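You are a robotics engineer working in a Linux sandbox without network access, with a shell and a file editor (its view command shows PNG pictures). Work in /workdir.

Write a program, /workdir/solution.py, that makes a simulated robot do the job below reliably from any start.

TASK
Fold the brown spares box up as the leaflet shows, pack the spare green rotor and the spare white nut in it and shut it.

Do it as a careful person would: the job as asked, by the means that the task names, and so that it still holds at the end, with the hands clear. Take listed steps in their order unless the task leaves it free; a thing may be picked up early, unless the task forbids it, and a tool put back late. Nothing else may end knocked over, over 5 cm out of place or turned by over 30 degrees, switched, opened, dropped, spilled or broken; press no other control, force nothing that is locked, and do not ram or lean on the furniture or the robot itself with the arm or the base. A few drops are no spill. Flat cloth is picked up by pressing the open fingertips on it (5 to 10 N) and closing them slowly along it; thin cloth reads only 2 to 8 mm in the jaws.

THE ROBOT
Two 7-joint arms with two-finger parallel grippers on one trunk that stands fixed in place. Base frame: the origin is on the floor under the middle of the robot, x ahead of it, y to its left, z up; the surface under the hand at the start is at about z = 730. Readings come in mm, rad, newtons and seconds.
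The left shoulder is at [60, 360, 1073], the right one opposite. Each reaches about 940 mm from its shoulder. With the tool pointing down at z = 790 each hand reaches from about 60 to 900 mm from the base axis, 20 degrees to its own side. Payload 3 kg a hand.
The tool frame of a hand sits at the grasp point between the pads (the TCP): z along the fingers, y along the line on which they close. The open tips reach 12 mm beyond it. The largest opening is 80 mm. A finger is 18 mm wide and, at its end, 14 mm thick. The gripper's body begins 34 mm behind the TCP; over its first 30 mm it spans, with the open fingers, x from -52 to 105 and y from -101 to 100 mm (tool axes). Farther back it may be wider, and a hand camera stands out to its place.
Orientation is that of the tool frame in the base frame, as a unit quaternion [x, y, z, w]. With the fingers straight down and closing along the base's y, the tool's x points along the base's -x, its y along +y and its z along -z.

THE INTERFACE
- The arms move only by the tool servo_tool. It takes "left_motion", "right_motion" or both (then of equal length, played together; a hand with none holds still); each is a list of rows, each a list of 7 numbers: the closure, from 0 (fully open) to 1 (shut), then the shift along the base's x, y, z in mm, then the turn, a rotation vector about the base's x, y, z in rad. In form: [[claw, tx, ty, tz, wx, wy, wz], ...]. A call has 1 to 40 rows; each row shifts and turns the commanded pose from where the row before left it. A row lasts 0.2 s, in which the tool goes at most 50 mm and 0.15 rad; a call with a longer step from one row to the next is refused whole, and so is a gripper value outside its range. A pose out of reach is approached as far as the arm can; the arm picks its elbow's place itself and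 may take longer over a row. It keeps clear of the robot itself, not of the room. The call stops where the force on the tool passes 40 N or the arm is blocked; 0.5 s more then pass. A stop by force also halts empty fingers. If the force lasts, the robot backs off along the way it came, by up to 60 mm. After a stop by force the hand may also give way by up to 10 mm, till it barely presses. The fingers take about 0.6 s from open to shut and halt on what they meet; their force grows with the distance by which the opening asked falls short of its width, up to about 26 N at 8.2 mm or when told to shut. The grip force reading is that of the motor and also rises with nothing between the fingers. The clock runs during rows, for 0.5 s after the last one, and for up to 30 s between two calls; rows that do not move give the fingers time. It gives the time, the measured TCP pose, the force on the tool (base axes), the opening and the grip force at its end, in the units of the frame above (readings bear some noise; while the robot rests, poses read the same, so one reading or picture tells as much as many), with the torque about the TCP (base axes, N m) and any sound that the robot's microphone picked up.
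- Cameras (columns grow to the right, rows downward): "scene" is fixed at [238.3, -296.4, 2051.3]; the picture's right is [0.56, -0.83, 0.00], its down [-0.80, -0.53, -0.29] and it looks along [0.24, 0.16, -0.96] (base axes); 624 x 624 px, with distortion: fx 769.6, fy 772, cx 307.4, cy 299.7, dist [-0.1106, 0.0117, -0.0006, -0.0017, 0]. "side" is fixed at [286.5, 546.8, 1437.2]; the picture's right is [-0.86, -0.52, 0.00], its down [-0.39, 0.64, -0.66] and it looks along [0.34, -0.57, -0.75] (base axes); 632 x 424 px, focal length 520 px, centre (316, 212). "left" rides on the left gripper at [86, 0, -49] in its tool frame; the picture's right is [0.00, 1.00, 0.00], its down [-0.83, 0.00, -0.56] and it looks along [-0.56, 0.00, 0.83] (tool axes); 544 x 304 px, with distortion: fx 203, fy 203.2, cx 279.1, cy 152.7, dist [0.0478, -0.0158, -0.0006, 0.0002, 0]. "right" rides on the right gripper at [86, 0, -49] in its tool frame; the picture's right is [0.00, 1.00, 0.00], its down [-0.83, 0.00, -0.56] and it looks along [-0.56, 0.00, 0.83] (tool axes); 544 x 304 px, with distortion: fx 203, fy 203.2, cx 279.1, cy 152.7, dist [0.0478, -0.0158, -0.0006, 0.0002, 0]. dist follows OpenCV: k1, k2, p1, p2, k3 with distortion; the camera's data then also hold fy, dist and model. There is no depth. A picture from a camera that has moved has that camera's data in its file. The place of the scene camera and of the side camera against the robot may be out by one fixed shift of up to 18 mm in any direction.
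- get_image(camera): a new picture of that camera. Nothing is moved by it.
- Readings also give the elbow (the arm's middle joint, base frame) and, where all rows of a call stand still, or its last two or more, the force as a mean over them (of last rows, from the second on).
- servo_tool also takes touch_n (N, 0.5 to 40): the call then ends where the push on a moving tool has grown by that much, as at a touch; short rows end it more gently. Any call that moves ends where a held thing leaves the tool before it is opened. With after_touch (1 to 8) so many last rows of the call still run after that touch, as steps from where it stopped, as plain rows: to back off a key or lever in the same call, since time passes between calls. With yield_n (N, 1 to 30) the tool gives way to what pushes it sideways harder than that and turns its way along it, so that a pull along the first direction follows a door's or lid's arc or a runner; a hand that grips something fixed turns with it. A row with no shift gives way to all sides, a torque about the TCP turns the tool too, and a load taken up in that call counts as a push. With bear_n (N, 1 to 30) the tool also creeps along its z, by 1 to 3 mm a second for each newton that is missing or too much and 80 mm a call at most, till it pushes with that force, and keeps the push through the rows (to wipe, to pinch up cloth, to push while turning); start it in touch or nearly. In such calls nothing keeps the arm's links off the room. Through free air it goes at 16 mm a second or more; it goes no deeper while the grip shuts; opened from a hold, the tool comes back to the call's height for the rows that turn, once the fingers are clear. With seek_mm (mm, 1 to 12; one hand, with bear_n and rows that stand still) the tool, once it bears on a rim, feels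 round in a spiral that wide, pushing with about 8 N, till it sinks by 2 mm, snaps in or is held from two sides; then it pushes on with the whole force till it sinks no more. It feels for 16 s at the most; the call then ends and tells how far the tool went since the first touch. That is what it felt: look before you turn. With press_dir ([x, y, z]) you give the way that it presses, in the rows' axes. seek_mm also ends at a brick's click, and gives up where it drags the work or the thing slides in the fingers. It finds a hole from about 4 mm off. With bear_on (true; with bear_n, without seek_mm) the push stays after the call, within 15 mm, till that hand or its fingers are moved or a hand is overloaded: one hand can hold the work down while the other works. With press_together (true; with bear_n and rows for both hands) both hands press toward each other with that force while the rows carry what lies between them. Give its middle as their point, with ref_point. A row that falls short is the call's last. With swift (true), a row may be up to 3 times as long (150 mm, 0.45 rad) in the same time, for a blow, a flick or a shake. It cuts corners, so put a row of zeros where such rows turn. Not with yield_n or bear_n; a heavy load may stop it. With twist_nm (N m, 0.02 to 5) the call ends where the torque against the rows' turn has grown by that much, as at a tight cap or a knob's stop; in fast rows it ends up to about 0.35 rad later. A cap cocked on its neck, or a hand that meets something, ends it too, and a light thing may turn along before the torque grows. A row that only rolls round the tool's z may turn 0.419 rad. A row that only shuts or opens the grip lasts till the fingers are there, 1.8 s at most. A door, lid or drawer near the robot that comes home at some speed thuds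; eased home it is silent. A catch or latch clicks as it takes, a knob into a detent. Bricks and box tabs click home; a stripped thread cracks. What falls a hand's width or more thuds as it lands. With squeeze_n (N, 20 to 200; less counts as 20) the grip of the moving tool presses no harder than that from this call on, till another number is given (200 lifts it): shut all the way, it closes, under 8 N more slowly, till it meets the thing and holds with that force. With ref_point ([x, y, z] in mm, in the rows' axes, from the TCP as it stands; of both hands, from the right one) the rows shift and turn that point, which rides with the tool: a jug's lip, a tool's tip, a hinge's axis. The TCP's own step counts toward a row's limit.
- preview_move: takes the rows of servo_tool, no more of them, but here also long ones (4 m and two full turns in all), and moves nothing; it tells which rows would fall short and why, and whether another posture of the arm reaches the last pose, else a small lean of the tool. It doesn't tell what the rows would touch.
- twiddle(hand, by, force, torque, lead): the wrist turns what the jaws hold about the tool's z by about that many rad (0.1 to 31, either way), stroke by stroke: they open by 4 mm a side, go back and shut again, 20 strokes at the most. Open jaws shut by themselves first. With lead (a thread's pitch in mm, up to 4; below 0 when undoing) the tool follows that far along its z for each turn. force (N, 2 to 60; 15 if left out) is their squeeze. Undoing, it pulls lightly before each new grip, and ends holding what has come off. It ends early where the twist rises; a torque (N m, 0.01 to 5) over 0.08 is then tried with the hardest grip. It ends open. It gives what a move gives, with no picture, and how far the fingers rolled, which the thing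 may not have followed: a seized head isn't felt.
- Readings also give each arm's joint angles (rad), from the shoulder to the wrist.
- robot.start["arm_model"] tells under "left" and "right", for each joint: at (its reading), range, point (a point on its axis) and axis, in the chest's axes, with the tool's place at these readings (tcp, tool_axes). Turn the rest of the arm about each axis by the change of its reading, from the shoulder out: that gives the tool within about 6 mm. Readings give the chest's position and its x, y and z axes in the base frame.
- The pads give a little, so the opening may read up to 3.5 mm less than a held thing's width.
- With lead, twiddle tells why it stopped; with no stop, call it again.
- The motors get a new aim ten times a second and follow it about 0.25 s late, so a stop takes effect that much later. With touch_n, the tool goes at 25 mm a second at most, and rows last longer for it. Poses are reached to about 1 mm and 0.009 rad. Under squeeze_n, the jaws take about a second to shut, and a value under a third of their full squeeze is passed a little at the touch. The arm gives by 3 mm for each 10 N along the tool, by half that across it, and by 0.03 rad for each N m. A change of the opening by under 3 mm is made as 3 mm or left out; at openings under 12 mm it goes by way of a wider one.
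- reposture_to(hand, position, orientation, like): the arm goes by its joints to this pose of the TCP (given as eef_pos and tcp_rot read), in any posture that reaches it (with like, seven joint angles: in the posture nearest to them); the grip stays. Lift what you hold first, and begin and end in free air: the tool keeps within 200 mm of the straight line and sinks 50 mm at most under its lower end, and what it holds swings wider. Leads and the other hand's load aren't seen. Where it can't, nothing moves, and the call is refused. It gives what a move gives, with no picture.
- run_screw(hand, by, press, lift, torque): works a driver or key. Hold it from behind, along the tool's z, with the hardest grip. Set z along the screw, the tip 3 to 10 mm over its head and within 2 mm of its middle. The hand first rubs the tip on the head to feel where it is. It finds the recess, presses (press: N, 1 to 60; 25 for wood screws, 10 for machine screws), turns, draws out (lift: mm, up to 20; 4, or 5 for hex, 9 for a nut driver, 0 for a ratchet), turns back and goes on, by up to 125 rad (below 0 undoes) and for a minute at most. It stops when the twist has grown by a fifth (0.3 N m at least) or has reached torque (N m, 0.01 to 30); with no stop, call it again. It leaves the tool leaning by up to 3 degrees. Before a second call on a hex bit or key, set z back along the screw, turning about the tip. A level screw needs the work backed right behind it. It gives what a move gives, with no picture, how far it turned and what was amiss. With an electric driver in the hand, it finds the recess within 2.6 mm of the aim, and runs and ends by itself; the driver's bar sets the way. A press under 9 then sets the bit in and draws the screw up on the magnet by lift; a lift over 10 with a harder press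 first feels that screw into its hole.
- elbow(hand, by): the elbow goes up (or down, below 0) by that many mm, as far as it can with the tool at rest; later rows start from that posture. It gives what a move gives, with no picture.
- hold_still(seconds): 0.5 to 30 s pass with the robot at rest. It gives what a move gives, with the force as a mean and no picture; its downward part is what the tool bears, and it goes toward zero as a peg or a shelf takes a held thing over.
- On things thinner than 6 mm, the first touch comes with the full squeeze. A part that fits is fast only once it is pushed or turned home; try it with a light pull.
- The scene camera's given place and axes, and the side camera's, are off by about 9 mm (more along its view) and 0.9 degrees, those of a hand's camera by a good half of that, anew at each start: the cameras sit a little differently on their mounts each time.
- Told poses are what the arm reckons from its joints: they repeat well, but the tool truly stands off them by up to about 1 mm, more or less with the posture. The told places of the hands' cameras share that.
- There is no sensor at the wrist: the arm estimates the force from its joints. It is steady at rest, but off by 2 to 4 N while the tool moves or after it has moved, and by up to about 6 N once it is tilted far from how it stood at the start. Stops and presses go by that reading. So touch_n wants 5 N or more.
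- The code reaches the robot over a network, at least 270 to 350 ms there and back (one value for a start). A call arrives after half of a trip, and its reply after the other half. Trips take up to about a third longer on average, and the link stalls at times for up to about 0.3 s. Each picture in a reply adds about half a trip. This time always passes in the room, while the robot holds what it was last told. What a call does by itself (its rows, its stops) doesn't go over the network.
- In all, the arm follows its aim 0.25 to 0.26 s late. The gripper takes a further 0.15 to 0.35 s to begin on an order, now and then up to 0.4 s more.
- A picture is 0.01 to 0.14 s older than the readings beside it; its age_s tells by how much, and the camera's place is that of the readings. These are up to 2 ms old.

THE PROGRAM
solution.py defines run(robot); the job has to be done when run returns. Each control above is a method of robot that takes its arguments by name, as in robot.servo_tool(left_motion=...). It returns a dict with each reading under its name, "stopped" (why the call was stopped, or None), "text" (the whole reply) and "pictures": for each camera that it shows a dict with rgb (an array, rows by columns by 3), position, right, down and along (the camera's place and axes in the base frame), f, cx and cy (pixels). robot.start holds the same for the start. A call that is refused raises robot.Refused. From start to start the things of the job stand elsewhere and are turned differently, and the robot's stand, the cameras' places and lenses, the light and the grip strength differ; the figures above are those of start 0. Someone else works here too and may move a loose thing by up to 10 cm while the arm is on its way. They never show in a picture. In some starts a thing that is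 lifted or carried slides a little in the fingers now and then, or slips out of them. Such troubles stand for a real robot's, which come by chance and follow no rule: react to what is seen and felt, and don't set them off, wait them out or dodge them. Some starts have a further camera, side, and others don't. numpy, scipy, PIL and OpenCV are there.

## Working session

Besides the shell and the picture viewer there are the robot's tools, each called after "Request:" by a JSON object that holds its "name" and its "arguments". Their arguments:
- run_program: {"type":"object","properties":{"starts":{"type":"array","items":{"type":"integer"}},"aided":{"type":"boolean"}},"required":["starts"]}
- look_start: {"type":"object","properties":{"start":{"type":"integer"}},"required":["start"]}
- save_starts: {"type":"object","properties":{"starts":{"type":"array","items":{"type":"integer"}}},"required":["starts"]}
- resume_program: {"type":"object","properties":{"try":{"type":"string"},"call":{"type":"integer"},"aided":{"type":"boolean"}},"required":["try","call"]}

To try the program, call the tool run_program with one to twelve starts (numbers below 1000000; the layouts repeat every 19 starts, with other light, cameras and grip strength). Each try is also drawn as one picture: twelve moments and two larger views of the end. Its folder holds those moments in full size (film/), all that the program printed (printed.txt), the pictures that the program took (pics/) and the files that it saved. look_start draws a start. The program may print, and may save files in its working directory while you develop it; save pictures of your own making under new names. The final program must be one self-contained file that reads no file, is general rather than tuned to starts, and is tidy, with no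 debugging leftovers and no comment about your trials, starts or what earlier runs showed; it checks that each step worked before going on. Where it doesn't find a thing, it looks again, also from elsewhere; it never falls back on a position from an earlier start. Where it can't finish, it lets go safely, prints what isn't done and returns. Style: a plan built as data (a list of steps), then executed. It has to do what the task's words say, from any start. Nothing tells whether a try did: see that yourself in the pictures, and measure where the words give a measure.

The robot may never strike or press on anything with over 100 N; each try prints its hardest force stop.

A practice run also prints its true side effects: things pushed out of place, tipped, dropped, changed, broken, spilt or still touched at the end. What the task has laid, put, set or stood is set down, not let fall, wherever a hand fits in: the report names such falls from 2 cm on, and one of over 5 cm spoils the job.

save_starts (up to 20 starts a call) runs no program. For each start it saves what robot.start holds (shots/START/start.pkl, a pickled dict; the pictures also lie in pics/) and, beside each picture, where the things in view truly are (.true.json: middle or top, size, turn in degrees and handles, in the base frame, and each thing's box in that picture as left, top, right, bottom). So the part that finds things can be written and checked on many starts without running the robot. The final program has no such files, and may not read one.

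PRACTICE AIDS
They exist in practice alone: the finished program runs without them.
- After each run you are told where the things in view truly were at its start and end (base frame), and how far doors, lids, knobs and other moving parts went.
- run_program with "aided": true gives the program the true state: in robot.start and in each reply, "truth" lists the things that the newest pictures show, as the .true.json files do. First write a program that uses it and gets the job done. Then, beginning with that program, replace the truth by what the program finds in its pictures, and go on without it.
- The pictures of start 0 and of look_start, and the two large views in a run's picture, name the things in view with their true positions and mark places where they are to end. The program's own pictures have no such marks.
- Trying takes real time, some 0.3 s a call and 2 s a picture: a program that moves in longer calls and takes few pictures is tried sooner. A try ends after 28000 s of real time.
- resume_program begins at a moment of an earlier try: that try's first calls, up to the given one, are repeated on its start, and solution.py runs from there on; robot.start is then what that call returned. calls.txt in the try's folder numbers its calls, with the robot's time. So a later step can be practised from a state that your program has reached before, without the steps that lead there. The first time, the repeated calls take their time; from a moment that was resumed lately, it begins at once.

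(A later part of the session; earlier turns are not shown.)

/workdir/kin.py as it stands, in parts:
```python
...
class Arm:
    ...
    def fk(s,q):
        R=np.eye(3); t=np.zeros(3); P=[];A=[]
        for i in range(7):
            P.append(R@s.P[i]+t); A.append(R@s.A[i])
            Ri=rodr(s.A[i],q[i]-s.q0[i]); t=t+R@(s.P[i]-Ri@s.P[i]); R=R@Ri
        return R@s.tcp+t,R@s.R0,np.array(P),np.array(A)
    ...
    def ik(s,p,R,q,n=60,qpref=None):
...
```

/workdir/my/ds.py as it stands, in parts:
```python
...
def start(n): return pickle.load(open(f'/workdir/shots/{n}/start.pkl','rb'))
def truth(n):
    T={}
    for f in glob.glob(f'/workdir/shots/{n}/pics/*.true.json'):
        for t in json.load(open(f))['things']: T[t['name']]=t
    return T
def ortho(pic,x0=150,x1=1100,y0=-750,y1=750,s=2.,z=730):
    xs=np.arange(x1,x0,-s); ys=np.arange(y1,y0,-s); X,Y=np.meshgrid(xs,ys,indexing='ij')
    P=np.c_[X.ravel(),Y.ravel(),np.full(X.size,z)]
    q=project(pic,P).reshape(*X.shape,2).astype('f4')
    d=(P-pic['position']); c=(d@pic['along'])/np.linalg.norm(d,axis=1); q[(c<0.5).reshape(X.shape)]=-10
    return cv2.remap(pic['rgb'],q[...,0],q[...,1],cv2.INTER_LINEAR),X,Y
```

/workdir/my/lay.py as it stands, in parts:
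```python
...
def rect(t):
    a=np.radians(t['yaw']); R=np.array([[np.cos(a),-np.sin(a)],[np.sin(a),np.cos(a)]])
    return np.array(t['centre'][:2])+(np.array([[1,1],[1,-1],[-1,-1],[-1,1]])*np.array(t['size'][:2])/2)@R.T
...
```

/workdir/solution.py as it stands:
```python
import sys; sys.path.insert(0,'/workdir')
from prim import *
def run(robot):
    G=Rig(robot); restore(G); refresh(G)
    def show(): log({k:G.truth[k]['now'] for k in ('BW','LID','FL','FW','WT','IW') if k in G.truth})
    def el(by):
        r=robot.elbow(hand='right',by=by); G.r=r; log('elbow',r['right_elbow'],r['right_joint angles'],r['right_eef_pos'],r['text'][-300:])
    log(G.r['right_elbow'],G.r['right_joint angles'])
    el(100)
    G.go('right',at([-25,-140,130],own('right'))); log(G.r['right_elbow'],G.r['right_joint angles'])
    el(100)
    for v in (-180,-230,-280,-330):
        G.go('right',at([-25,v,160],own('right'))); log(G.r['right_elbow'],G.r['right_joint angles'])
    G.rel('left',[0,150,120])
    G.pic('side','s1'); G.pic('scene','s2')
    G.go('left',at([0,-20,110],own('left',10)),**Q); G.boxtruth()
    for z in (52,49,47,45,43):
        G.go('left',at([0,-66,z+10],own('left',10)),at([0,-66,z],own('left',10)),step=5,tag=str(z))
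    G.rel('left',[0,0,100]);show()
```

```bash
cd /workdir; for r in 036 038 040 041; do echo "=== $r"; tail -n +4 runs/${r}_start0/solution.py | cut -c1-150; cut -c1-150 runs/${r}_start0/log.txt; done; echo; cut -c1-150 runs/042_start12/log.txt | tail -14
```

```text
=== 036
    G=Rig(robot); refresh(G)
    R=tool(180); h='right'; U=0
    G.go(h,at([0,-200,100],own(h)),at([U,-200,100],R),**Q)
    RL=own('left')
    G.go('left',at([0,95,100],RL),at([0,95,24],RL),**Q)
    for z in (14,8,3): G.go('left',at([0,95,z],RL),step=4,tag=f'z{z}')
    G.go('left',at([0,95,-9],RL),step=4,tag='hold'); G.boxtruth()
    G.pic('side','hold')
    edge,z=heel(G,h,(U,-89),(0,-1),102,R,path=[(-5.5,0),(-5.5,6),(-5.5,13),(-6.5,26),(-12,42),(-19,54)])
    ys=ysign(R,[0,1,0]); W=46
    def P(v,z,w=W): return at([U,v,z],R,(0,ys*(w/2+14),11.7),1-w/80)
    def N(v,z,w): return at([U,v,z],R,(0,ys*w/2,11.7),1-w/80)
    G.go(h,P(-200,3),P(-200,3),P(-200,3),P(-200,3),P(-187,2),P(-186,10),P(-184,20),step=6,tag='a0')
    G.go(h,P(-177,40),P(-163,60),step=10,tag='a')
    G.go(h,P(-143,76),P(-122,86),P(-102,88),step=10,tag='b')
    G.go(h,P(-80,82),step=10,tag='c')
    G.go(h,P(-65,76),step=6,tag='d')
    G.go(h,P(-52,64),step=6,tag='e')
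    G.go(h,N(-47,55,W),step=6,tag='f')
    G.go(h,N(-47,48,W),step=4,tag='g')
    G.go(h,N(-48,38,44),step=4,tag='h')
    G.go(h,N(-54,28,38),step=3,tag='i')
    G.go(h,N(-62,20,30),step=3,tag='j')
[202] z14  L 1,95,26 e 1,0,1 F -1,-1,2 | LS=74 RS=72 LF=93 RF=90 LB=96 RB=96 box=0,0,2 y-2  L:body-RB-4 L:body-LB-3
[203] z8  L 1,94,21 e 1,-1,1 F -2,-1,3 |  box=0,0,1 y-2  L:body-RB-9 L:body-LB-8
[205] z3  L 2,94,21 e 2,-1,6 F -3,-1,12 | LS=75 RS=71 box=0,0,1 y-2  L:body-RB-9 L:body-LB-8
[206] hold  L 6,92,20 e 6,-3,17 F 0,0,36 | LS=79 RS=68 LB=99 RB=98 box=0,0,1 y-2  L:body-RB-9 L:body-LB-6
[214] press zc3.2 e-0.2  R -1,-202,12 e -1,-4,0 F -3,-10,-3 |  box=0,0,1 y-2  L:body-RB-9 L:body-LB-6
  edge 99.3
[217] arc  R -1,-186,66 e -1,-2,0 F -2,-8,-3 | LB=101 RB=99 FW=22 WT=11 IW=10 box=0,1,1 y-2  L:body-RB-9 L:body-LB-6
[220] off  R -1,-211,14 e -1,0,0 F -1,0,-1 | LS=80 FW=4 WT=-1 IW=-0 box=0,1,1 y-2  L:body-RB-9 L:body-LB-6
[223] a0  R -1,-223,32 e -1,-2,0 F 2,-3,-3 w45.4 f0 | FW=11 WT=2 IW=2 box=-1,1,1 y-2  L:body-RB-9 L:body-LB-6
[225] a  R -1,-201,73 e -1,-1,1 F -2,-4,-2 w45.4 f0 | LB=102 RB=100 FW=29 WT=11 IW=10 box=-1,1,1 y-2  L:body-RB-9 L:body-LB-5
[228] b  R -1,-139,101 e -1,0,1 F 0,0,0 w45.8 f0 | FW=75 WT=8 IW=7 box=-1,1,1 y-2  L:body-RB-9 L:body-LB-5
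[230] c  R -2,-118,95 e -2,-1,2 F -3,-3,0 w45.8 f0 | LF=95 RF=93 FW=91 WT=7 IW=6 box=-1,1,1 y-2  L:body-RB-8 L:body-LB-5 R:fing-IW-0
[231] d  R -1,-102,90 e -1,0,2 F 1,-1,4 w45.8 f0 | RS=69 LF=146 RF=110 FW=97 WT=15 IW=12 box=-1,1,1 y-2  L:body-RB-8 L:body-LB-5
[232] e  R -1,-90,78 e -1,-1,3 F 0,-3,2 w45.4 f0 | LF=149 RF=119 WT=42 IW=13 box=-1,1,1 y-2  L:body-RB-8 L:body-LB-6
[234] f  R 1,-73,69 e 1,-3,3 F 2,-7,1 w44.8 f0 | LS=79 RS=76 LF=154 RF=140 LB=105 RB=114 FW=99 WT=60 box=1,5,1 y-1  L:body-RB-5 L:body-LB-7
[235] g  R 0,-71,67 e 0,-1,7 F -3,-8,12 w44.6 f0 | RS=78 RF=143 RB=118 WT=63 box=1,5,1 y-1  L:body-RS2 L:body-RB-5 L:body-LB-7
[237] h  R 0,-71,65 e 0,-1,16 F -9,-12,35 w44.1 f0 | RS=79 RF=144 RB=120 WT=65 box=1,5,1 y-1  L:body-RS0 L:body-RB-4 L:body-LB-6
[238] i  R 1,-70,67 e 1,3,28 F -3,-4,4 w42.6 f0 stopped in row 2 (right hand): the force on the tool passed its limit at 45 N (the readings are from a
[240] j  R 3,-68,67 e 3,9,35 F -3,0,6 w30.0 f0 stopped in row 8 (right hand): the force on the tool passed its limit at 47 N (the readings are from af
=== 038
    G=Rig(robot); refresh(G)
    R=tool(180); h='right'; U=0
    G.go(h,at([0,-200,100],own(h)),at([U,-200,100],R),**Q)
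    G.go('left',at([0,124,100],own('left')),**Q)
    hold(G,'left',0,124,own('left'),g=1,depth=11); G.boxtruth()
    edge,z=heel(G,h,(U,-89),(0,-1),102,R,path=[(-5.5,0),(-5.5,6),(-5.5,13),(-6.5,26),(-12,42),(-19,54)])
    ys=ysign(R,[0,1,0]); W=44
    def P(v,z,w=W): return at([U,v,z],R,(0,ys*(w/2+14),11.7),1-w/80)
    def N(v,z,w): return at([U,v,z],R,(0,ys*w/2,11.7),1-w/80)
    def E(fw,wt,iw,low=5,pre=2):
        if fw+wt+iw<90: c=chain(fw,wt,iw,47)-[0,low]
        else: c=chain(fw,wt,iw,47-low)
        return P(*(c+pre*np.array([cosd(fw),-sind(fw)])))
    G.go(h,P(-200,3),P(-200,3),P(-200,3),P(-200,3),P(-187,2),P(-186,10),P(-184,20),step=6,tag='a0')
    G.go(h,E(15,12,10),E(21,19,14),E(28,32,14),step=10,tag='a')
    G.go(h,E(35,44,14),E(48,46,14),E(60,46,14),step=10,tag='b')
    G.go(h,E(72,46,14),E(82,46,14),step=10,tag='c')
    G.go(h,E(84,58,14),step=6,tag='d')
    G.go(h,E(84,70,14),step=6,tag='e')
    G.go(h,E(84,82,14),step=6,tag='f')
    G.go(h,N(-53,44,W),step=4,tag='g')
    G.go(h,N(-53,37,W),step=4,tag='h')
    G.go(h,N(-55,30,38),step=3,tag='i')
    G.go(h,N(-62,22,30),step=3,tag='j')
    G.go(h,N(-70,16,22),step=3,tag='k')
[204] hold  L 0,124,14 e 3,-1,11 F -2,2,25 | RS=72 LF=93 RF=90 LB=96 RB=96 box=0,0,1 y-2 
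[212] press zc3.4 e-0.0  R 0,-202,13 e 0,-4,0 F -1,-12,-1 |  box=0,0,1 y-2 
  edge 99.4
[215] arc  R 0,-185,67 e 0,-2,0 F -2,-5,-3 | FW=20 WT=13 IW=12 box=0,0,2 y-2 t1 
[217] off  R -1,-211,14 e -1,0,0 F 0,0,-2 | FW=4 WT=0 IW=1 box=0,0,1 y-2 
[221] a0  R -1,-222,32 e -1,-2,0 F 3,-3,-3 w43.3 f0 | FW=11 WT=3 IW=2 box=0,0,2 y-2 
[223] a  R -1,-186,82 e -1,-2,2 F -2,-5,0 w43.1 f0 | FW=35 WT=19 IW=14 box=0,0,1 y-2 
[226] b  R -1,-127,98 e -1,-1,2 F -1,-2,0 w43.9 f0 | FW=63 WT=42 IW=12 box=0,0,1 y-2 
[228] c  R -1,-96,93 e -1,-1,2 F -2,-1,1 w44.1 f0 | LS=74 LF=95 RF=96 FW=85 WT=43 IW=11 box=0,0,1 y-2 
[229] d  R -1,-86,84 e -1,1,3 F 0,1,4 w44.3 f0 | LS=75 RS=74 LF=106 RF=107 FW=90 WT=51 IW=12 box=0,0,1 y-2 
[230] e  R -1,-81,76 e -1,1,4 F -3,1,5 w44.5 f1 | LS=78 RS=77 LF=113 RF=115 WT=60 IW=13 box=0,0,1 y-2 
[231] f  R -1,-78,67 e -1,3,5 F -1,4,8 w44.8 f2 | LS=84 RS=83 LF=120 RF=122 FW=92 WT=69 box=0,0,1 y-2 
[233] g  R -1,-76,66 e -1,-1,10 F -7,-11,22 w42.4 f0 | LF=121 RF=124 IW=15 box=0,0,1 y-2 
[234] h  R 0,-76,66 e 0,-1,18 F -2,-3,1 w43.7 f0 stopped in row 2 (right hand): the force on the tool passed its limit at 46 N (the readings are from 
[236] i  R 1,-72,67 e 1,2,25 F -3,-2,6 w37.4 f0 stopped in row 7 (right hand): the force on the tool passed its limit at 46 N (the readings are from a
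[239] j  R 1,-69,64 e 1,8,31 F -1,1,1 w29.8 f1 stopped in row 8 (right hand): the force on the tool passed its limit at 50 N (the readings are from af
[241] k  R 2,-70,65 e 2,11,37 F -2,0,3 w22.0 f0 stopped in row 8 (right hand): the force on the tool passed its limit at 53 N (the readings are from a
=== 040
    G=Rig(robot); refresh(G)
    R=tool(180); h='right'; U=0
    G.go(h,at([0,-200,100],own(h)),at([U,-200,100],R),**Q)
    G.go('left',at([0,124,100],own('left')),**Q)
    hold(G,'left',0,124,own('left'),g=1,depth=11); G.boxtruth()
    edge,z=heel(G,h,(U,-144),(0,-1),47,R,path=[(-5.5,0),(-5.5,5),(-6.5,11),(-9,18),(-13,25),(-17,29)])
    ys=ysign(R,[0,1,0]); W=40
    def P(v,z,w=W): return at([U,v,z],R,(0,ys*(w/2+14),11.7),1-w/80)
    def N(v,z,w): return at([U,v,z],R,(0,ys*w/2,11.7),1-w/80)
    def E(fw,wt,iw,low=6,pre=2):
        if fw+wt+iw<85: c=chain(fw,wt,iw,47)-[0,low]
        else: c=chain(fw,wt,iw,47-low)
        return P(*(c+pre*np.array([cosd(fw),-sind(fw)])))
    G.go(h,P(-200,3),P(-200,3),P(-200,3),P(-200,3),*[E(0,0,a,pre=5) for a in (12,20,30,40)],step=6,tag='a0')
    G.go(h,*[E(0,0,a,pre=3) for a in (50,60,70,80)],step=6,tag='a1')
    G.go(h,*[E(0,0,a,pre=1,low=7) for a in (90,98)],step=6,tag='a2')
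    G.go(h,E(0,6,80),E(4,14,60),step=10,tag='a3')
    G.go(h,E(20,14,60),E(35,14,60),E(50,14,60),step=10,tag='b')
    G.go(h,E(62,14,60),E(72,14,60),step=10,tag='c')
    G.go(h,E(81,14,60),step=6,tag='d')
    G.go(h,E(82,26,60),step=6,tag='e')
    G.go(h,E(82,38,60),step=6,tag='f')
    def M(fw,wt,iw,w=W,d=27): return N(*(chain(fw,wt,iw,d)-[0,2]),w)
    G.go(h,M(82,53,60),step=4,tag='g')
    G.go(h,M(82,68,60),step=4,tag='h')
    G.go(h,N(-63,30,34),step=3,tag='i')
    G.go(h,N(-68,22,26),step=3,tag='j')
    G.go(h,N(-73,16,18),step=3,tag='k')
[204] hold  L 0,124,14 e 3,-1,11 F -2,2,25 | RS=72 LF=93 RF=90 LB=96 RB=96 box=0,0,1 y-2 
[213] press zc3.4 e0.4  R 0,-202,13 e 0,-4,1 F 2,-10,-3 |  box=0,0,1 y-2 
  edge 44.4
[215] arc  R 0,-191,42 e 0,-6,1 F -1,-16,4 | WT=17 IW=20 box=0,1,1 y-2 
[217] off  R -1,-211,14 e -1,0,1 F 0,-1,-2 | WT=3 IW=6 box=0,1,1 y-2 
[221] a0  R 0,-213,37 e 0,-3,0 F 0,-12,-2 w38.2 f0 | FW=3 WT=14 IW=18 box=0,1,1 y-2 
[224] a1  R 0,-186,54 e 0,-2,1 F -1,-5,0 w39.1 f0 | FW=-0 WT=22 IW=57 box=0,1,1 y-2 
[225] a2  R 0,-174,54 e 0,-1,1 F 1,-4,1 w39.3 f0 | IW=74 box=0,1,1 y-2 
[226] a3  R 0,-187,58 e 0,0,0 F -2,1,-3 w39.7 f0 | FW=5 WT=16 IW=58 box=0,1,2 y-2 
[229] b  R 0,-135,90 e 0,-1,0 F -1,-3,-2 w39.3 f0 | FW=17 WT=20 IW=100 BW=8 box=0,1,14 y-2 t8 
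[231] c  R 0,-104,88 e 0,0,0 F 2,0,-2 w40.1 f0 | FW=2 WT=7 IW=50 BW=-0 box=0,0,1 y-2 
[232] d  R 0,-92,84 e 0,1,0 F 0,1,-2 w40.1 f0 |  box=0,0,1 y-2 
[234] e  R 0,-87,76 e 0,0,0 F -1,0,-3 w40.1 f0 | LS=74 box=0,0,1 y-2 
[235] f  R -1,-84,67 e -1,1,0 F 0,-1,-2 w40.1 f0 |  box=0,0,1 y-2 
[236] g  R -1,-84,59 e -1,0,1 F 0,1,0 w40.1 f0 |  box=0,0,1 y-2 
[238] h  R 0,-85,50 e 0,0,0 F -1,1,-2 w40.1 f0 |  box=0,0,1 y-2 
[239] i  R 0,-79,42 e 0,1,1 F -1,-1,-3 w34.0 f0 |  box=0,0,1 y-2 
[241] j  R 0,-80,34 e 0,1,0 F -2,0,-2 w26.0 f0 |  box=0,0,1 y-2 
[242] k  R -1,-81,28 e -1,1,0 F -3,1,-3 w18.1 f0 |  box=0,0,1 y-2 
=== 041
    G=Rig(robot); refresh(G)
    R=tool(180); h='right'; U=20
    G.go(h,at([0,-200,100],own(h)),at([U,-200,100],R),**Q)
    G.go('left',at([-17,122,100],tool()),**Q)
    hold(G,'left',-17,122,tool(),depth=12); G.boxtruth()
    edge,z=heel(G,h,(U,-144),(0,-1),47,R,path=[(-5.5,0),(-5.5,5),(-6,11),(-8,18),(-11,26),(-16,33)])
    ys=ysign(R,[0,1,0]); W=40
    def P(v,z,w=W,lean=0): return at([U,v,z],tool(180,0,lean),(0,ys*(w/2+14),11.7),1-w/80)
    def N(v,z,w,lean=0): return at([U,v,z],tool(180,0,lean),(0,ys*w/2,11.7),1-w/80)
    def E(fw,wt,iw,low=6,pre=2,lean=0):
        if fw+wt+iw<85: c=chain(fw,wt,iw,47)-[0,low]
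        else: c=chain(fw,wt,iw,47-low)
        return P(*(c+pre*np.array([cosd(fw),-sind(fw)])),lean=lean)
    G.go(h,P(-200,3),P(-200,3),P(-200,3),P(-200,3),*[E(0,0,a,pre=5) for a in (12,20,30,40)],step=6,tag='a0')
    G.go(h,*[E(0,0,a,pre=3) for a in (50,60,70,80)],step=6,tag='a1')
    G.go(h,*[E(0,10,a,pre=1,low=7) for a in (80,90,100)],step=6,tag='a2')
    G.go(h,E(0,14,80),E(4,18,60),step=10,tag='a3')
    G.go(h,E(20,18,60),E(35,18,60),step=10,tag='b0')
    G.go(h,E(50,18,60,lean=5),step=10,tag='b')
    G.go(h,E(62,18,60,lean=10),E(72,18,60,lean=10),step=10,tag='c')
    G.go(h,E(80,18,60,lean=10),step=6,tag='d')
    G.go(h,E(82,28,60,lean=10),step=6,tag='e')
    def M(fw,wt,iw,w=W,d=27): return N(*(chain(fw,wt,iw,d)-[0,2]),w,10)
    G.go(h,M(82,38,60),step=6,tag='f')
    G.go(h,M(82,53,60),step=4,tag='g')
    G.go(h,M(82,68,60),step=4,tag='h')
    G.go(h,N(-63,30,34,5),step=3,tag='i')
    G.go(h,N(-68,22,26),step=3,tag='j')
    G.go(h,N(-73,16,18),step=3,tag='k')
[206] hold  L -17,122,14 e 4,-2,12 F -1,-1,29 | LS=74 LF=93 RF=90 LB=96 RB=96 box=0,0,1 y-2 
[214] press zc3.1 e-0.2  R 19,-202,13 e -1,-4,0 F -3,-11,-2 |  box=0,0,1 y-2 
  edge 43.9
[216] arc  R 20,-190,47 e 0,-4,1 F -2,-14,0 | FW=3 WT=20 IW=16 box=0,1,1 y-1 
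[219] off  R 19,-211,15 e -1,0,1 F -2,1,-1 | FW=0 WT=5 IW=2 box=0,1,1 y-1 
[223] a0  R 20,-214,36 e 0,-4,0 F -1,-10,-1 w38.0 f0 | FW=2 WT=16 IW=12 box=0,1,1 y-1 
[225] a1  R 20,-185,55 e 0,-1,2 F 1,-4,1 w39.1 f0 | FW=0 WT=58 IW=17 box=0,1,1 y-1 
[227] a2  R 20,-164,54 e 0,0,2 F -1,-3,2 w39.5 f0 | WT=87 IW=15 box=0,1,1 y-1 
[229] a3  R 19,-183,60 e -1,1,0 F 0,0,-4 w39.7 f0 | FW=6 WT=63 IW=9 box=0,1,2 y-1 
[230] b0  R 19,-151,84 e -1,0,0 F 0,-4,-4 w39.3 f0 | FW=18 WT=81 IW=11 BW=4 box=0,1,8 y-1 t4 
[232] b  R 20,-131,87 e 0,1,2 F -1,2,-3 w40.1 f0 | FW=10 WT=44 IW=5 BW=-0 box=0,1,1 y-1 
[234] c  R 19,-103,80 e -1,1,0 F 0,0,-5 w40.1 f0 | RS=72 box=0,1,1 y-1 
[235] d  R 19,-93,77 e -1,1,1 F -1,-1,-3 w40.1 f0 |  box=0,1,1 y-1 
[236] e  R 19,-88,68 e -1,1,1 F 0,0,-1 w40.1 f0 |  box=0,1,1 y-1 
[237] f  R 20,-87,63 e 0,0,1 F 0,0,-3 w40.1 f0 |  box=0,1,1 y-1 
[239] g  R 19,-86,55 e -1,0,1 F 0,0,-3 w40.1 f0 |  box=0,1,1 y-1 
[240] h  R 19,-87,47 e -1,0,1 F -1,1,-3 w40.1 f0 |  box=0,1,1 y-1 
[242] i  R 20,-81,41 e 0,0,1 F 1,0,-2 w34.0 f0 |  box=0,1,1 y-1 

  edge 45.0
[39] arc  R 147,-42,39 e 4,-2,1 F 10,-3,0 | RS=33 box=-2,-1,1 y-1 
[41] off  R 164,-40,15 e -1,0,0 F 0,0,2 | RS=11 box=-2,0,1 y-1 
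[44] 60  R 135,-39,51 e 2,1,3 F 9,2,3 | RS=54 box=-2,-1,1 y-1 
[46] 90  R 110,-40,58 e 1,0,3 F 4,1,3 | RS=88 box=-2,-1,1 y-1 
[48] 120  R 89,-40,52 e 0,0,3 F 2,1,4 | RS=118 box=-2,-1,1 y-1 
[50] 152  R 76,-39,40 e 2,1,8 F 2,-1,15 | RS=140 RF=-10 RB=-10 box=-2,-1,1 y-1 
[53] free  R 131,-40,91 e -1,0,0 F 0,2,0 | RS=73 RF=-3 RB=-3 box=-2,-1,1 y-1 
[59] hold  L -1,166,15 e 2,0,11 F 0,2,31 |  box=-2,0,1 y-1 
[68] RF90  R 89,-97,26 e -1,-1,1 F 0,-1,1 w58.6 f0 | RS=86 RF=90 box=0,0,1 y-1  R:fing-RF-1
[70] slide  R 90,-65,25 e 0,0,0 F 1,-2,2 w58.6 f0 | RS=74 RF=129 box=0,0,1 y-1 
[71] half  R 90,-66,25 e 0,-1,1 F 1,-1,2 w29.7 f1 | RS=77 RF=143 box=0,0,1 y-1  R:fing-RS-5
[73] pinch  R 95,-66,25 e -1,-1,0 F -2,-1,3 w6.5 f22 | RS=90 RF=172 box=0,0,1 y-1  R:fing-RS0 R:fing-RF-1
[77] free  R 90,-104,92 e 0,-1,0 F 0,-1,1 w57.5 f0 | RS=72 RF=93 box=0,0,1 y-1 
```

```bash
cd /workdir; grep -hoE "(RS|LS)=1[4-7][0-9].{0,60}" runs/0[0-3]*/log.txt runs/0[0-3]*/printed.txt | cut -c1-80 | sort | uniq | tail -20; grep -lE "(RS|LS)=1[5-7][0-9]" runs/*/log.txt runs/*/printed.txt; grep -hE -B2 -A2 "(RS|LS)=1[5-7][0-9]" runs/*/log.txt runs/*/printed.txt | cut -c1-200 | head -40; python3 -c "
import sys; sys.path.insert(0,'my'); import ds
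T=ds.truth(0)
for k in ['brown spares box','brown spares box right side','brown spares box right front ear','spare green rotor','spare white nut']: print(T[k])"
```

```text
LS=143 LF=-15 LB=-15 box=2,0,1 y-2 
RS=140 RF=-10 RB=-10 box=-2,-1,1 y-1 
RS=144 RF=-14 RB=-14 box=[-1  0  1] y-8 t0
{'name': 'brown spares box', 'centre': [541.0, -29.0, 731.0], 'size': [193.0, 178.0, 3.0], 'yaw': -7.0, 'tilt': 0, 'foot_top_z': [730.0, 733.0], 'box': [182, -7, 341, 107]}
{'name': 'brown spares box right side', 'centre': [661.0, -43.0, 731.0], 'moves': 'turns', 'axis': [-0.12, -0.99, 0.0], 'pivot': [637.0, -40.0, 731.0], 'now': 0.0, 'shut_open': [90.0, 0.0], 'box': [196, 93, 313, 134]}
{'name': 'brown spares box right front ear', 'centre': [647.0, -157.0, 731.0], 'handles': [[640.0, -180.0, 731.0]], 'moves': 'turns', 'axis': [-0.99, 0.12, 0.0], 'pivot': [651.0, -128.0, 731.0], 'now': -0.0, 'shut_open': [90.0, 0.0], 'box': [153, 89, 200, 122]}
{'name': 'spare green rotor', 'centre': [562.0, -396.0, 746.0], 'size': [86.0, 94.0, 24.0], 'yaw': -139.0, 'tilt': 0, 'foot_top_z': [734.0, 758.0], 'box': [-5, 33, 12, 55]}
{'name': 'spare white nut', 'centre': [550.0, -301.0, 743.0], 'size': [28.0, 28.0, 18.0], 'yaw': -169.0, 'tilt': 0, 'foot_top_z': [734.0, 752.0], 'box': [9, 15, 48, 44]}
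```

```bash
cd /workdir; cat my/tab.py | head -30; python3 -c "
import sys; sys.path.insert(0,'my'); import ds,numpy as np
from lay import rect
print(sorted(ds.truth(0)))
for i in range(19):
    T=ds.truth(i); b=T['brown spares box']; l=T['spares box leaflet']; tr=[t for n,t in T.items() if 'tray' in n]
    s=f\"{i:2d} box {b['centre'][0]:.0f},{b['centre'][1]:.0f} y{b['yaw']:.0f} leaf {l['centre'][0]:.0f},{l['centre'][1]:.0f} y{l['yaw']:.0f} \"
    if tr: r=rect(tr[0]); s+=f\"tray x {r[:,0].min():.0f}..{r[:,0].max():.0f} y {r[:,1].min():.0f}..{r[:,1].max():.0f} yaw {tr[0]['yaw']:.0f}\"
    for n in ('spare green rotor','spare white nut'):
        if n in T: s+=f\" {n[-3:]} {T[n]['centre'][0]:.0f},{T[n]['centre'][1]:.0f}\"
    print(s)
"
```

```text
import json,glob,pickle,numpy as np
for i in range(19):
    T={}
    for f in glob.glob(f'shots/{i}/pics/*.true.json'):
        d=json.load(open(f))
        if i==0 and 'scene' in f: print([k for k in d], {k:v for k,v in d.items() if k!='things'})
        for t in d['things']: T[t['name']]=t
    s=pickle.load(open(f'shots/{i}/start.pkl','rb'))
    b=T['brown spares box']
    print(i,b['centre'],b['size'],b['yaw'],'| rotor',T.get('spare green rotor',{}).get('centre'),T.get('spare green rotor',{}).get('size'),T.get('spare green rotor',{}).get('yaw'),'nut',T.get('spare white nut',{}).get('centre'),T.get('spare white nut',{}).get('size'),'leaf',T.get('spares box leaflet',{}).get('centre'),T.get('spares box leaflet',{}).get('yaw'), list(s['pictures']), s['left_eef_pos'], s['right_eef_pos'], s['chest position'])
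    if i in (7,6):
        a=np.radians(b['yaw']);R=np.array([[np.cos(a),np.sin(a),0],[-np.sin(a),np.cos(a),0],[0,0,1]])
        for n,t in T.items():
            if 'pivot' in t:
                f=lambda p:np.round(R@(np.array(p)-b['centre']),1)
                print('   ',n,f(t['centre']),'piv',f(t['pivot']),'ax',np.round(R@np.array(t['axis']),2),[f(h) for h in t.get('handles',[])],t['now'],t['shut_open'])
            else: print('   ',t)
['brown spares box', 'brown spares box back wall', 'brown spares box front wall', 'brown spares box inner wall', 'brown spares box inside', 'brown spares box left back ear', 'brown spares box left side', 'brown spares box lid', 'brown spares box right back ear', 'brown spares box right front ear', 'brown spares box right lid wing', 'brown spares box right side', 'brown spares box wall top', 'spare green rotor', 'spare white nut', 'spares box leaflet']
 0 box 541,-29 y-7 leaf 903,-4 y-87  tor 562,-396 nut 550,-301
 1 box 505,-36 y-20 leaf 915,24 y-88 tray x 444..682 y -476..-250 yaw 128 tor 533,-379 nut 612,-324Traceback (most recent call last):
  File "<string>", line 6, in <module>
    T=ds.truth(i); b=T['brown spares box']; l=T['spares box leaflet']; tr=[t for n,t in T.items() if 'tray' in n]
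                                              ~^^^^^^^^^^^^^^^^^^^^^^
KeyError: 'spares box leaflet'
```

```bash
cd /workdir; cat > my/o4.py <<'E'
import sys; sys.path.insert(0,'/workdir/my'); import ds,numpy as np,cv2
from PIL import Image
T=[]
for i in range(19):
    s=ds.start(i); im,X,Y=ds.ortho(s['pictures']['scene'],150,1050,-700,700,3.)
    im=np.ascontiguousarray(im)
    for x in (300,400,500,600,700,800): cv2.line(im,(0,int((1050-x)/3)),(8,int((1050-x)/3)),(255,255,0),1); cv2.putText(im,str(x),(10,int((1050-x)/3)+4),0,0.35,(255,255,0))
    for y in (-500,-250,0,250,500): cv2.line(im,(int((700-y)/3),292),(int((700-y)/3),300),(0,255,255),1)
    cv2.putText(im,str(i),(420,20),0,0.7,(255,0,0),2); T.append(im)
T.append(T[0]*0)
Image.fromarray(np.vstack([np.hstack(T[r*4:r*4+4]) for r in range(5)])).save('/workdir/my/a.png')
E
python3 my/o4.py
```

```text
(no output)
```

View /workdir/my/a.png

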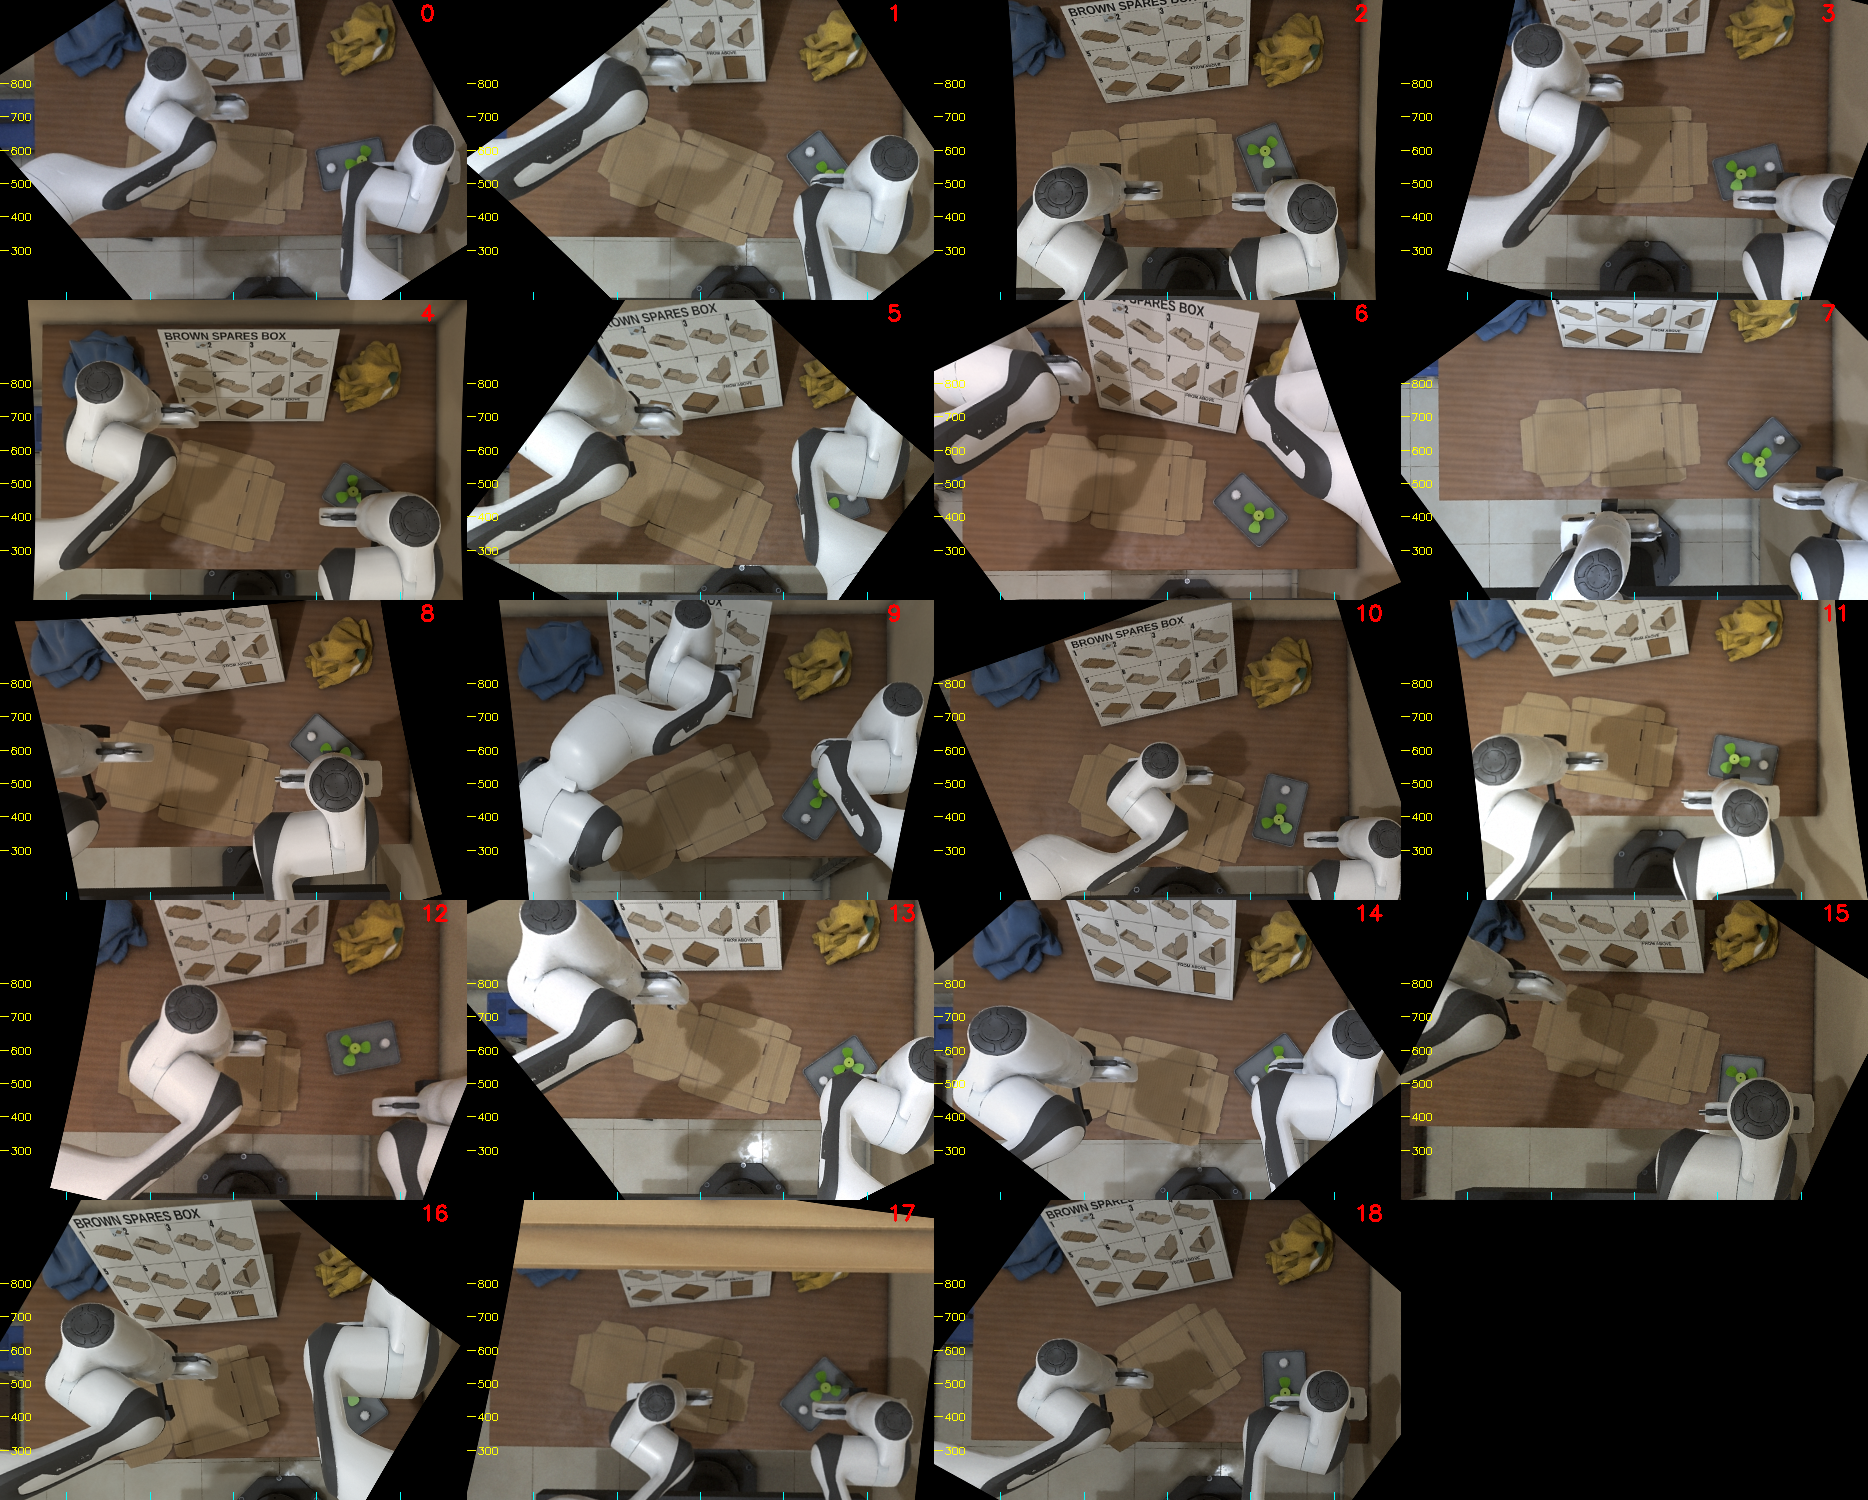

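```bash
cd /workdir; cat my/gap.py; python3 - <<'E'
import sys,glob,pickle,numpy as np
sys.path.insert(0,'.')
from kin import *
s=pickle.load(open('shots/0/start.pkl','rb')); A={h:Arm(s,h) for h in ('left','right')}
# how well does least-motion IK predict the arm's own choice of joints
for run in ('030_start0','055_start0','066_start0'):
    D=[]
    with open(f'runs/{run}/data.pkl','rb') as f:
        while True:
            try: D.append(pickle.load(f))
            except EOFError: break
    for h in A:
        q=np.array(D[0][0][h+'_joint angles']); out=[]
        for r,c,t in D[1:]:
            p0,R0,_,_=A[h].fk(q); p=np.array(r[h+'_eef_pos']); R=Ro.from_quat(r[h+'_tcp_rot'])
            w=(R*Ro.from_matrix(R0).inv()).as_rotvec()
            for k in np.linspace(0,1,6)[1:]: q,e=A[h].ik(p0+(p-p0)*k,(Ro.from_rotvec(w*k)).as_matrix()@R0,q,n=8)
            out.append(np.linalg.norm(A[h].fk(q)[2][3]-A[h].fk(np.array(r[h+'_joint angles']))[2][3]))
        print(run,h,np.round(out[::3]))
print(s['arm_model']['right']['range'])
E
```

```text
import sys,pickle; sys.path.insert(0,'/workdir')
from kin import *
st=pickle.load(open('/workdir/shots/0/start.pkl','rb')); arms={h:Arm(st,h) for h in ('left','right')}
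for run in sys.argv[1:]:
    with open(f'/workdir/runs/{run}/data.pkl','rb') as f:
        while True:
            try: r,c,tag=pickle.load(f)
            except EOFError: break
            g,n=arm_gap(arms,{h:r[h+'_joint angles'] for h in arms})
            if g<35: print(run,int(r['t']),tag[:12],round(g),n)
030_start0 left [ 4.  4.  2.  3. 23. 23. 23. 23. 25. 13. 37. 36. 38. 41. 28. 56. 57. 56.
 57.]
030_start0 right [1. 5. 5. 4. 3. 3. 3. 3. 3. 6. 5. 5. 5. 5. 4. 4. 4. 3. 5.]
055_start0 left [  1.  24.  21.  23.  18.  17. 164. 164. 164.   3. 175. 142. 224. 108.
 108. 108. 124.  99.]
055_start0 right [8. 9. 9. 8. 9. 7. 7. 7. 6. 7. 6. 6. 7. 7. 7. 7. 7. 8.]
066_start0 left [ 0. 23. 24. 24. 25. 25. 25.]
066_start0 right [2. 2. 2. 1. 2. 2. 1.]
[[-2.86234, 2.86234], [-1.72788, 1.72788], [-2.86234, 2.86234], [0.10472, 3.03687], [-2.86234, 2.86234], [-0.57596, 3.12414], [-3.64774, 2.07694]]
```

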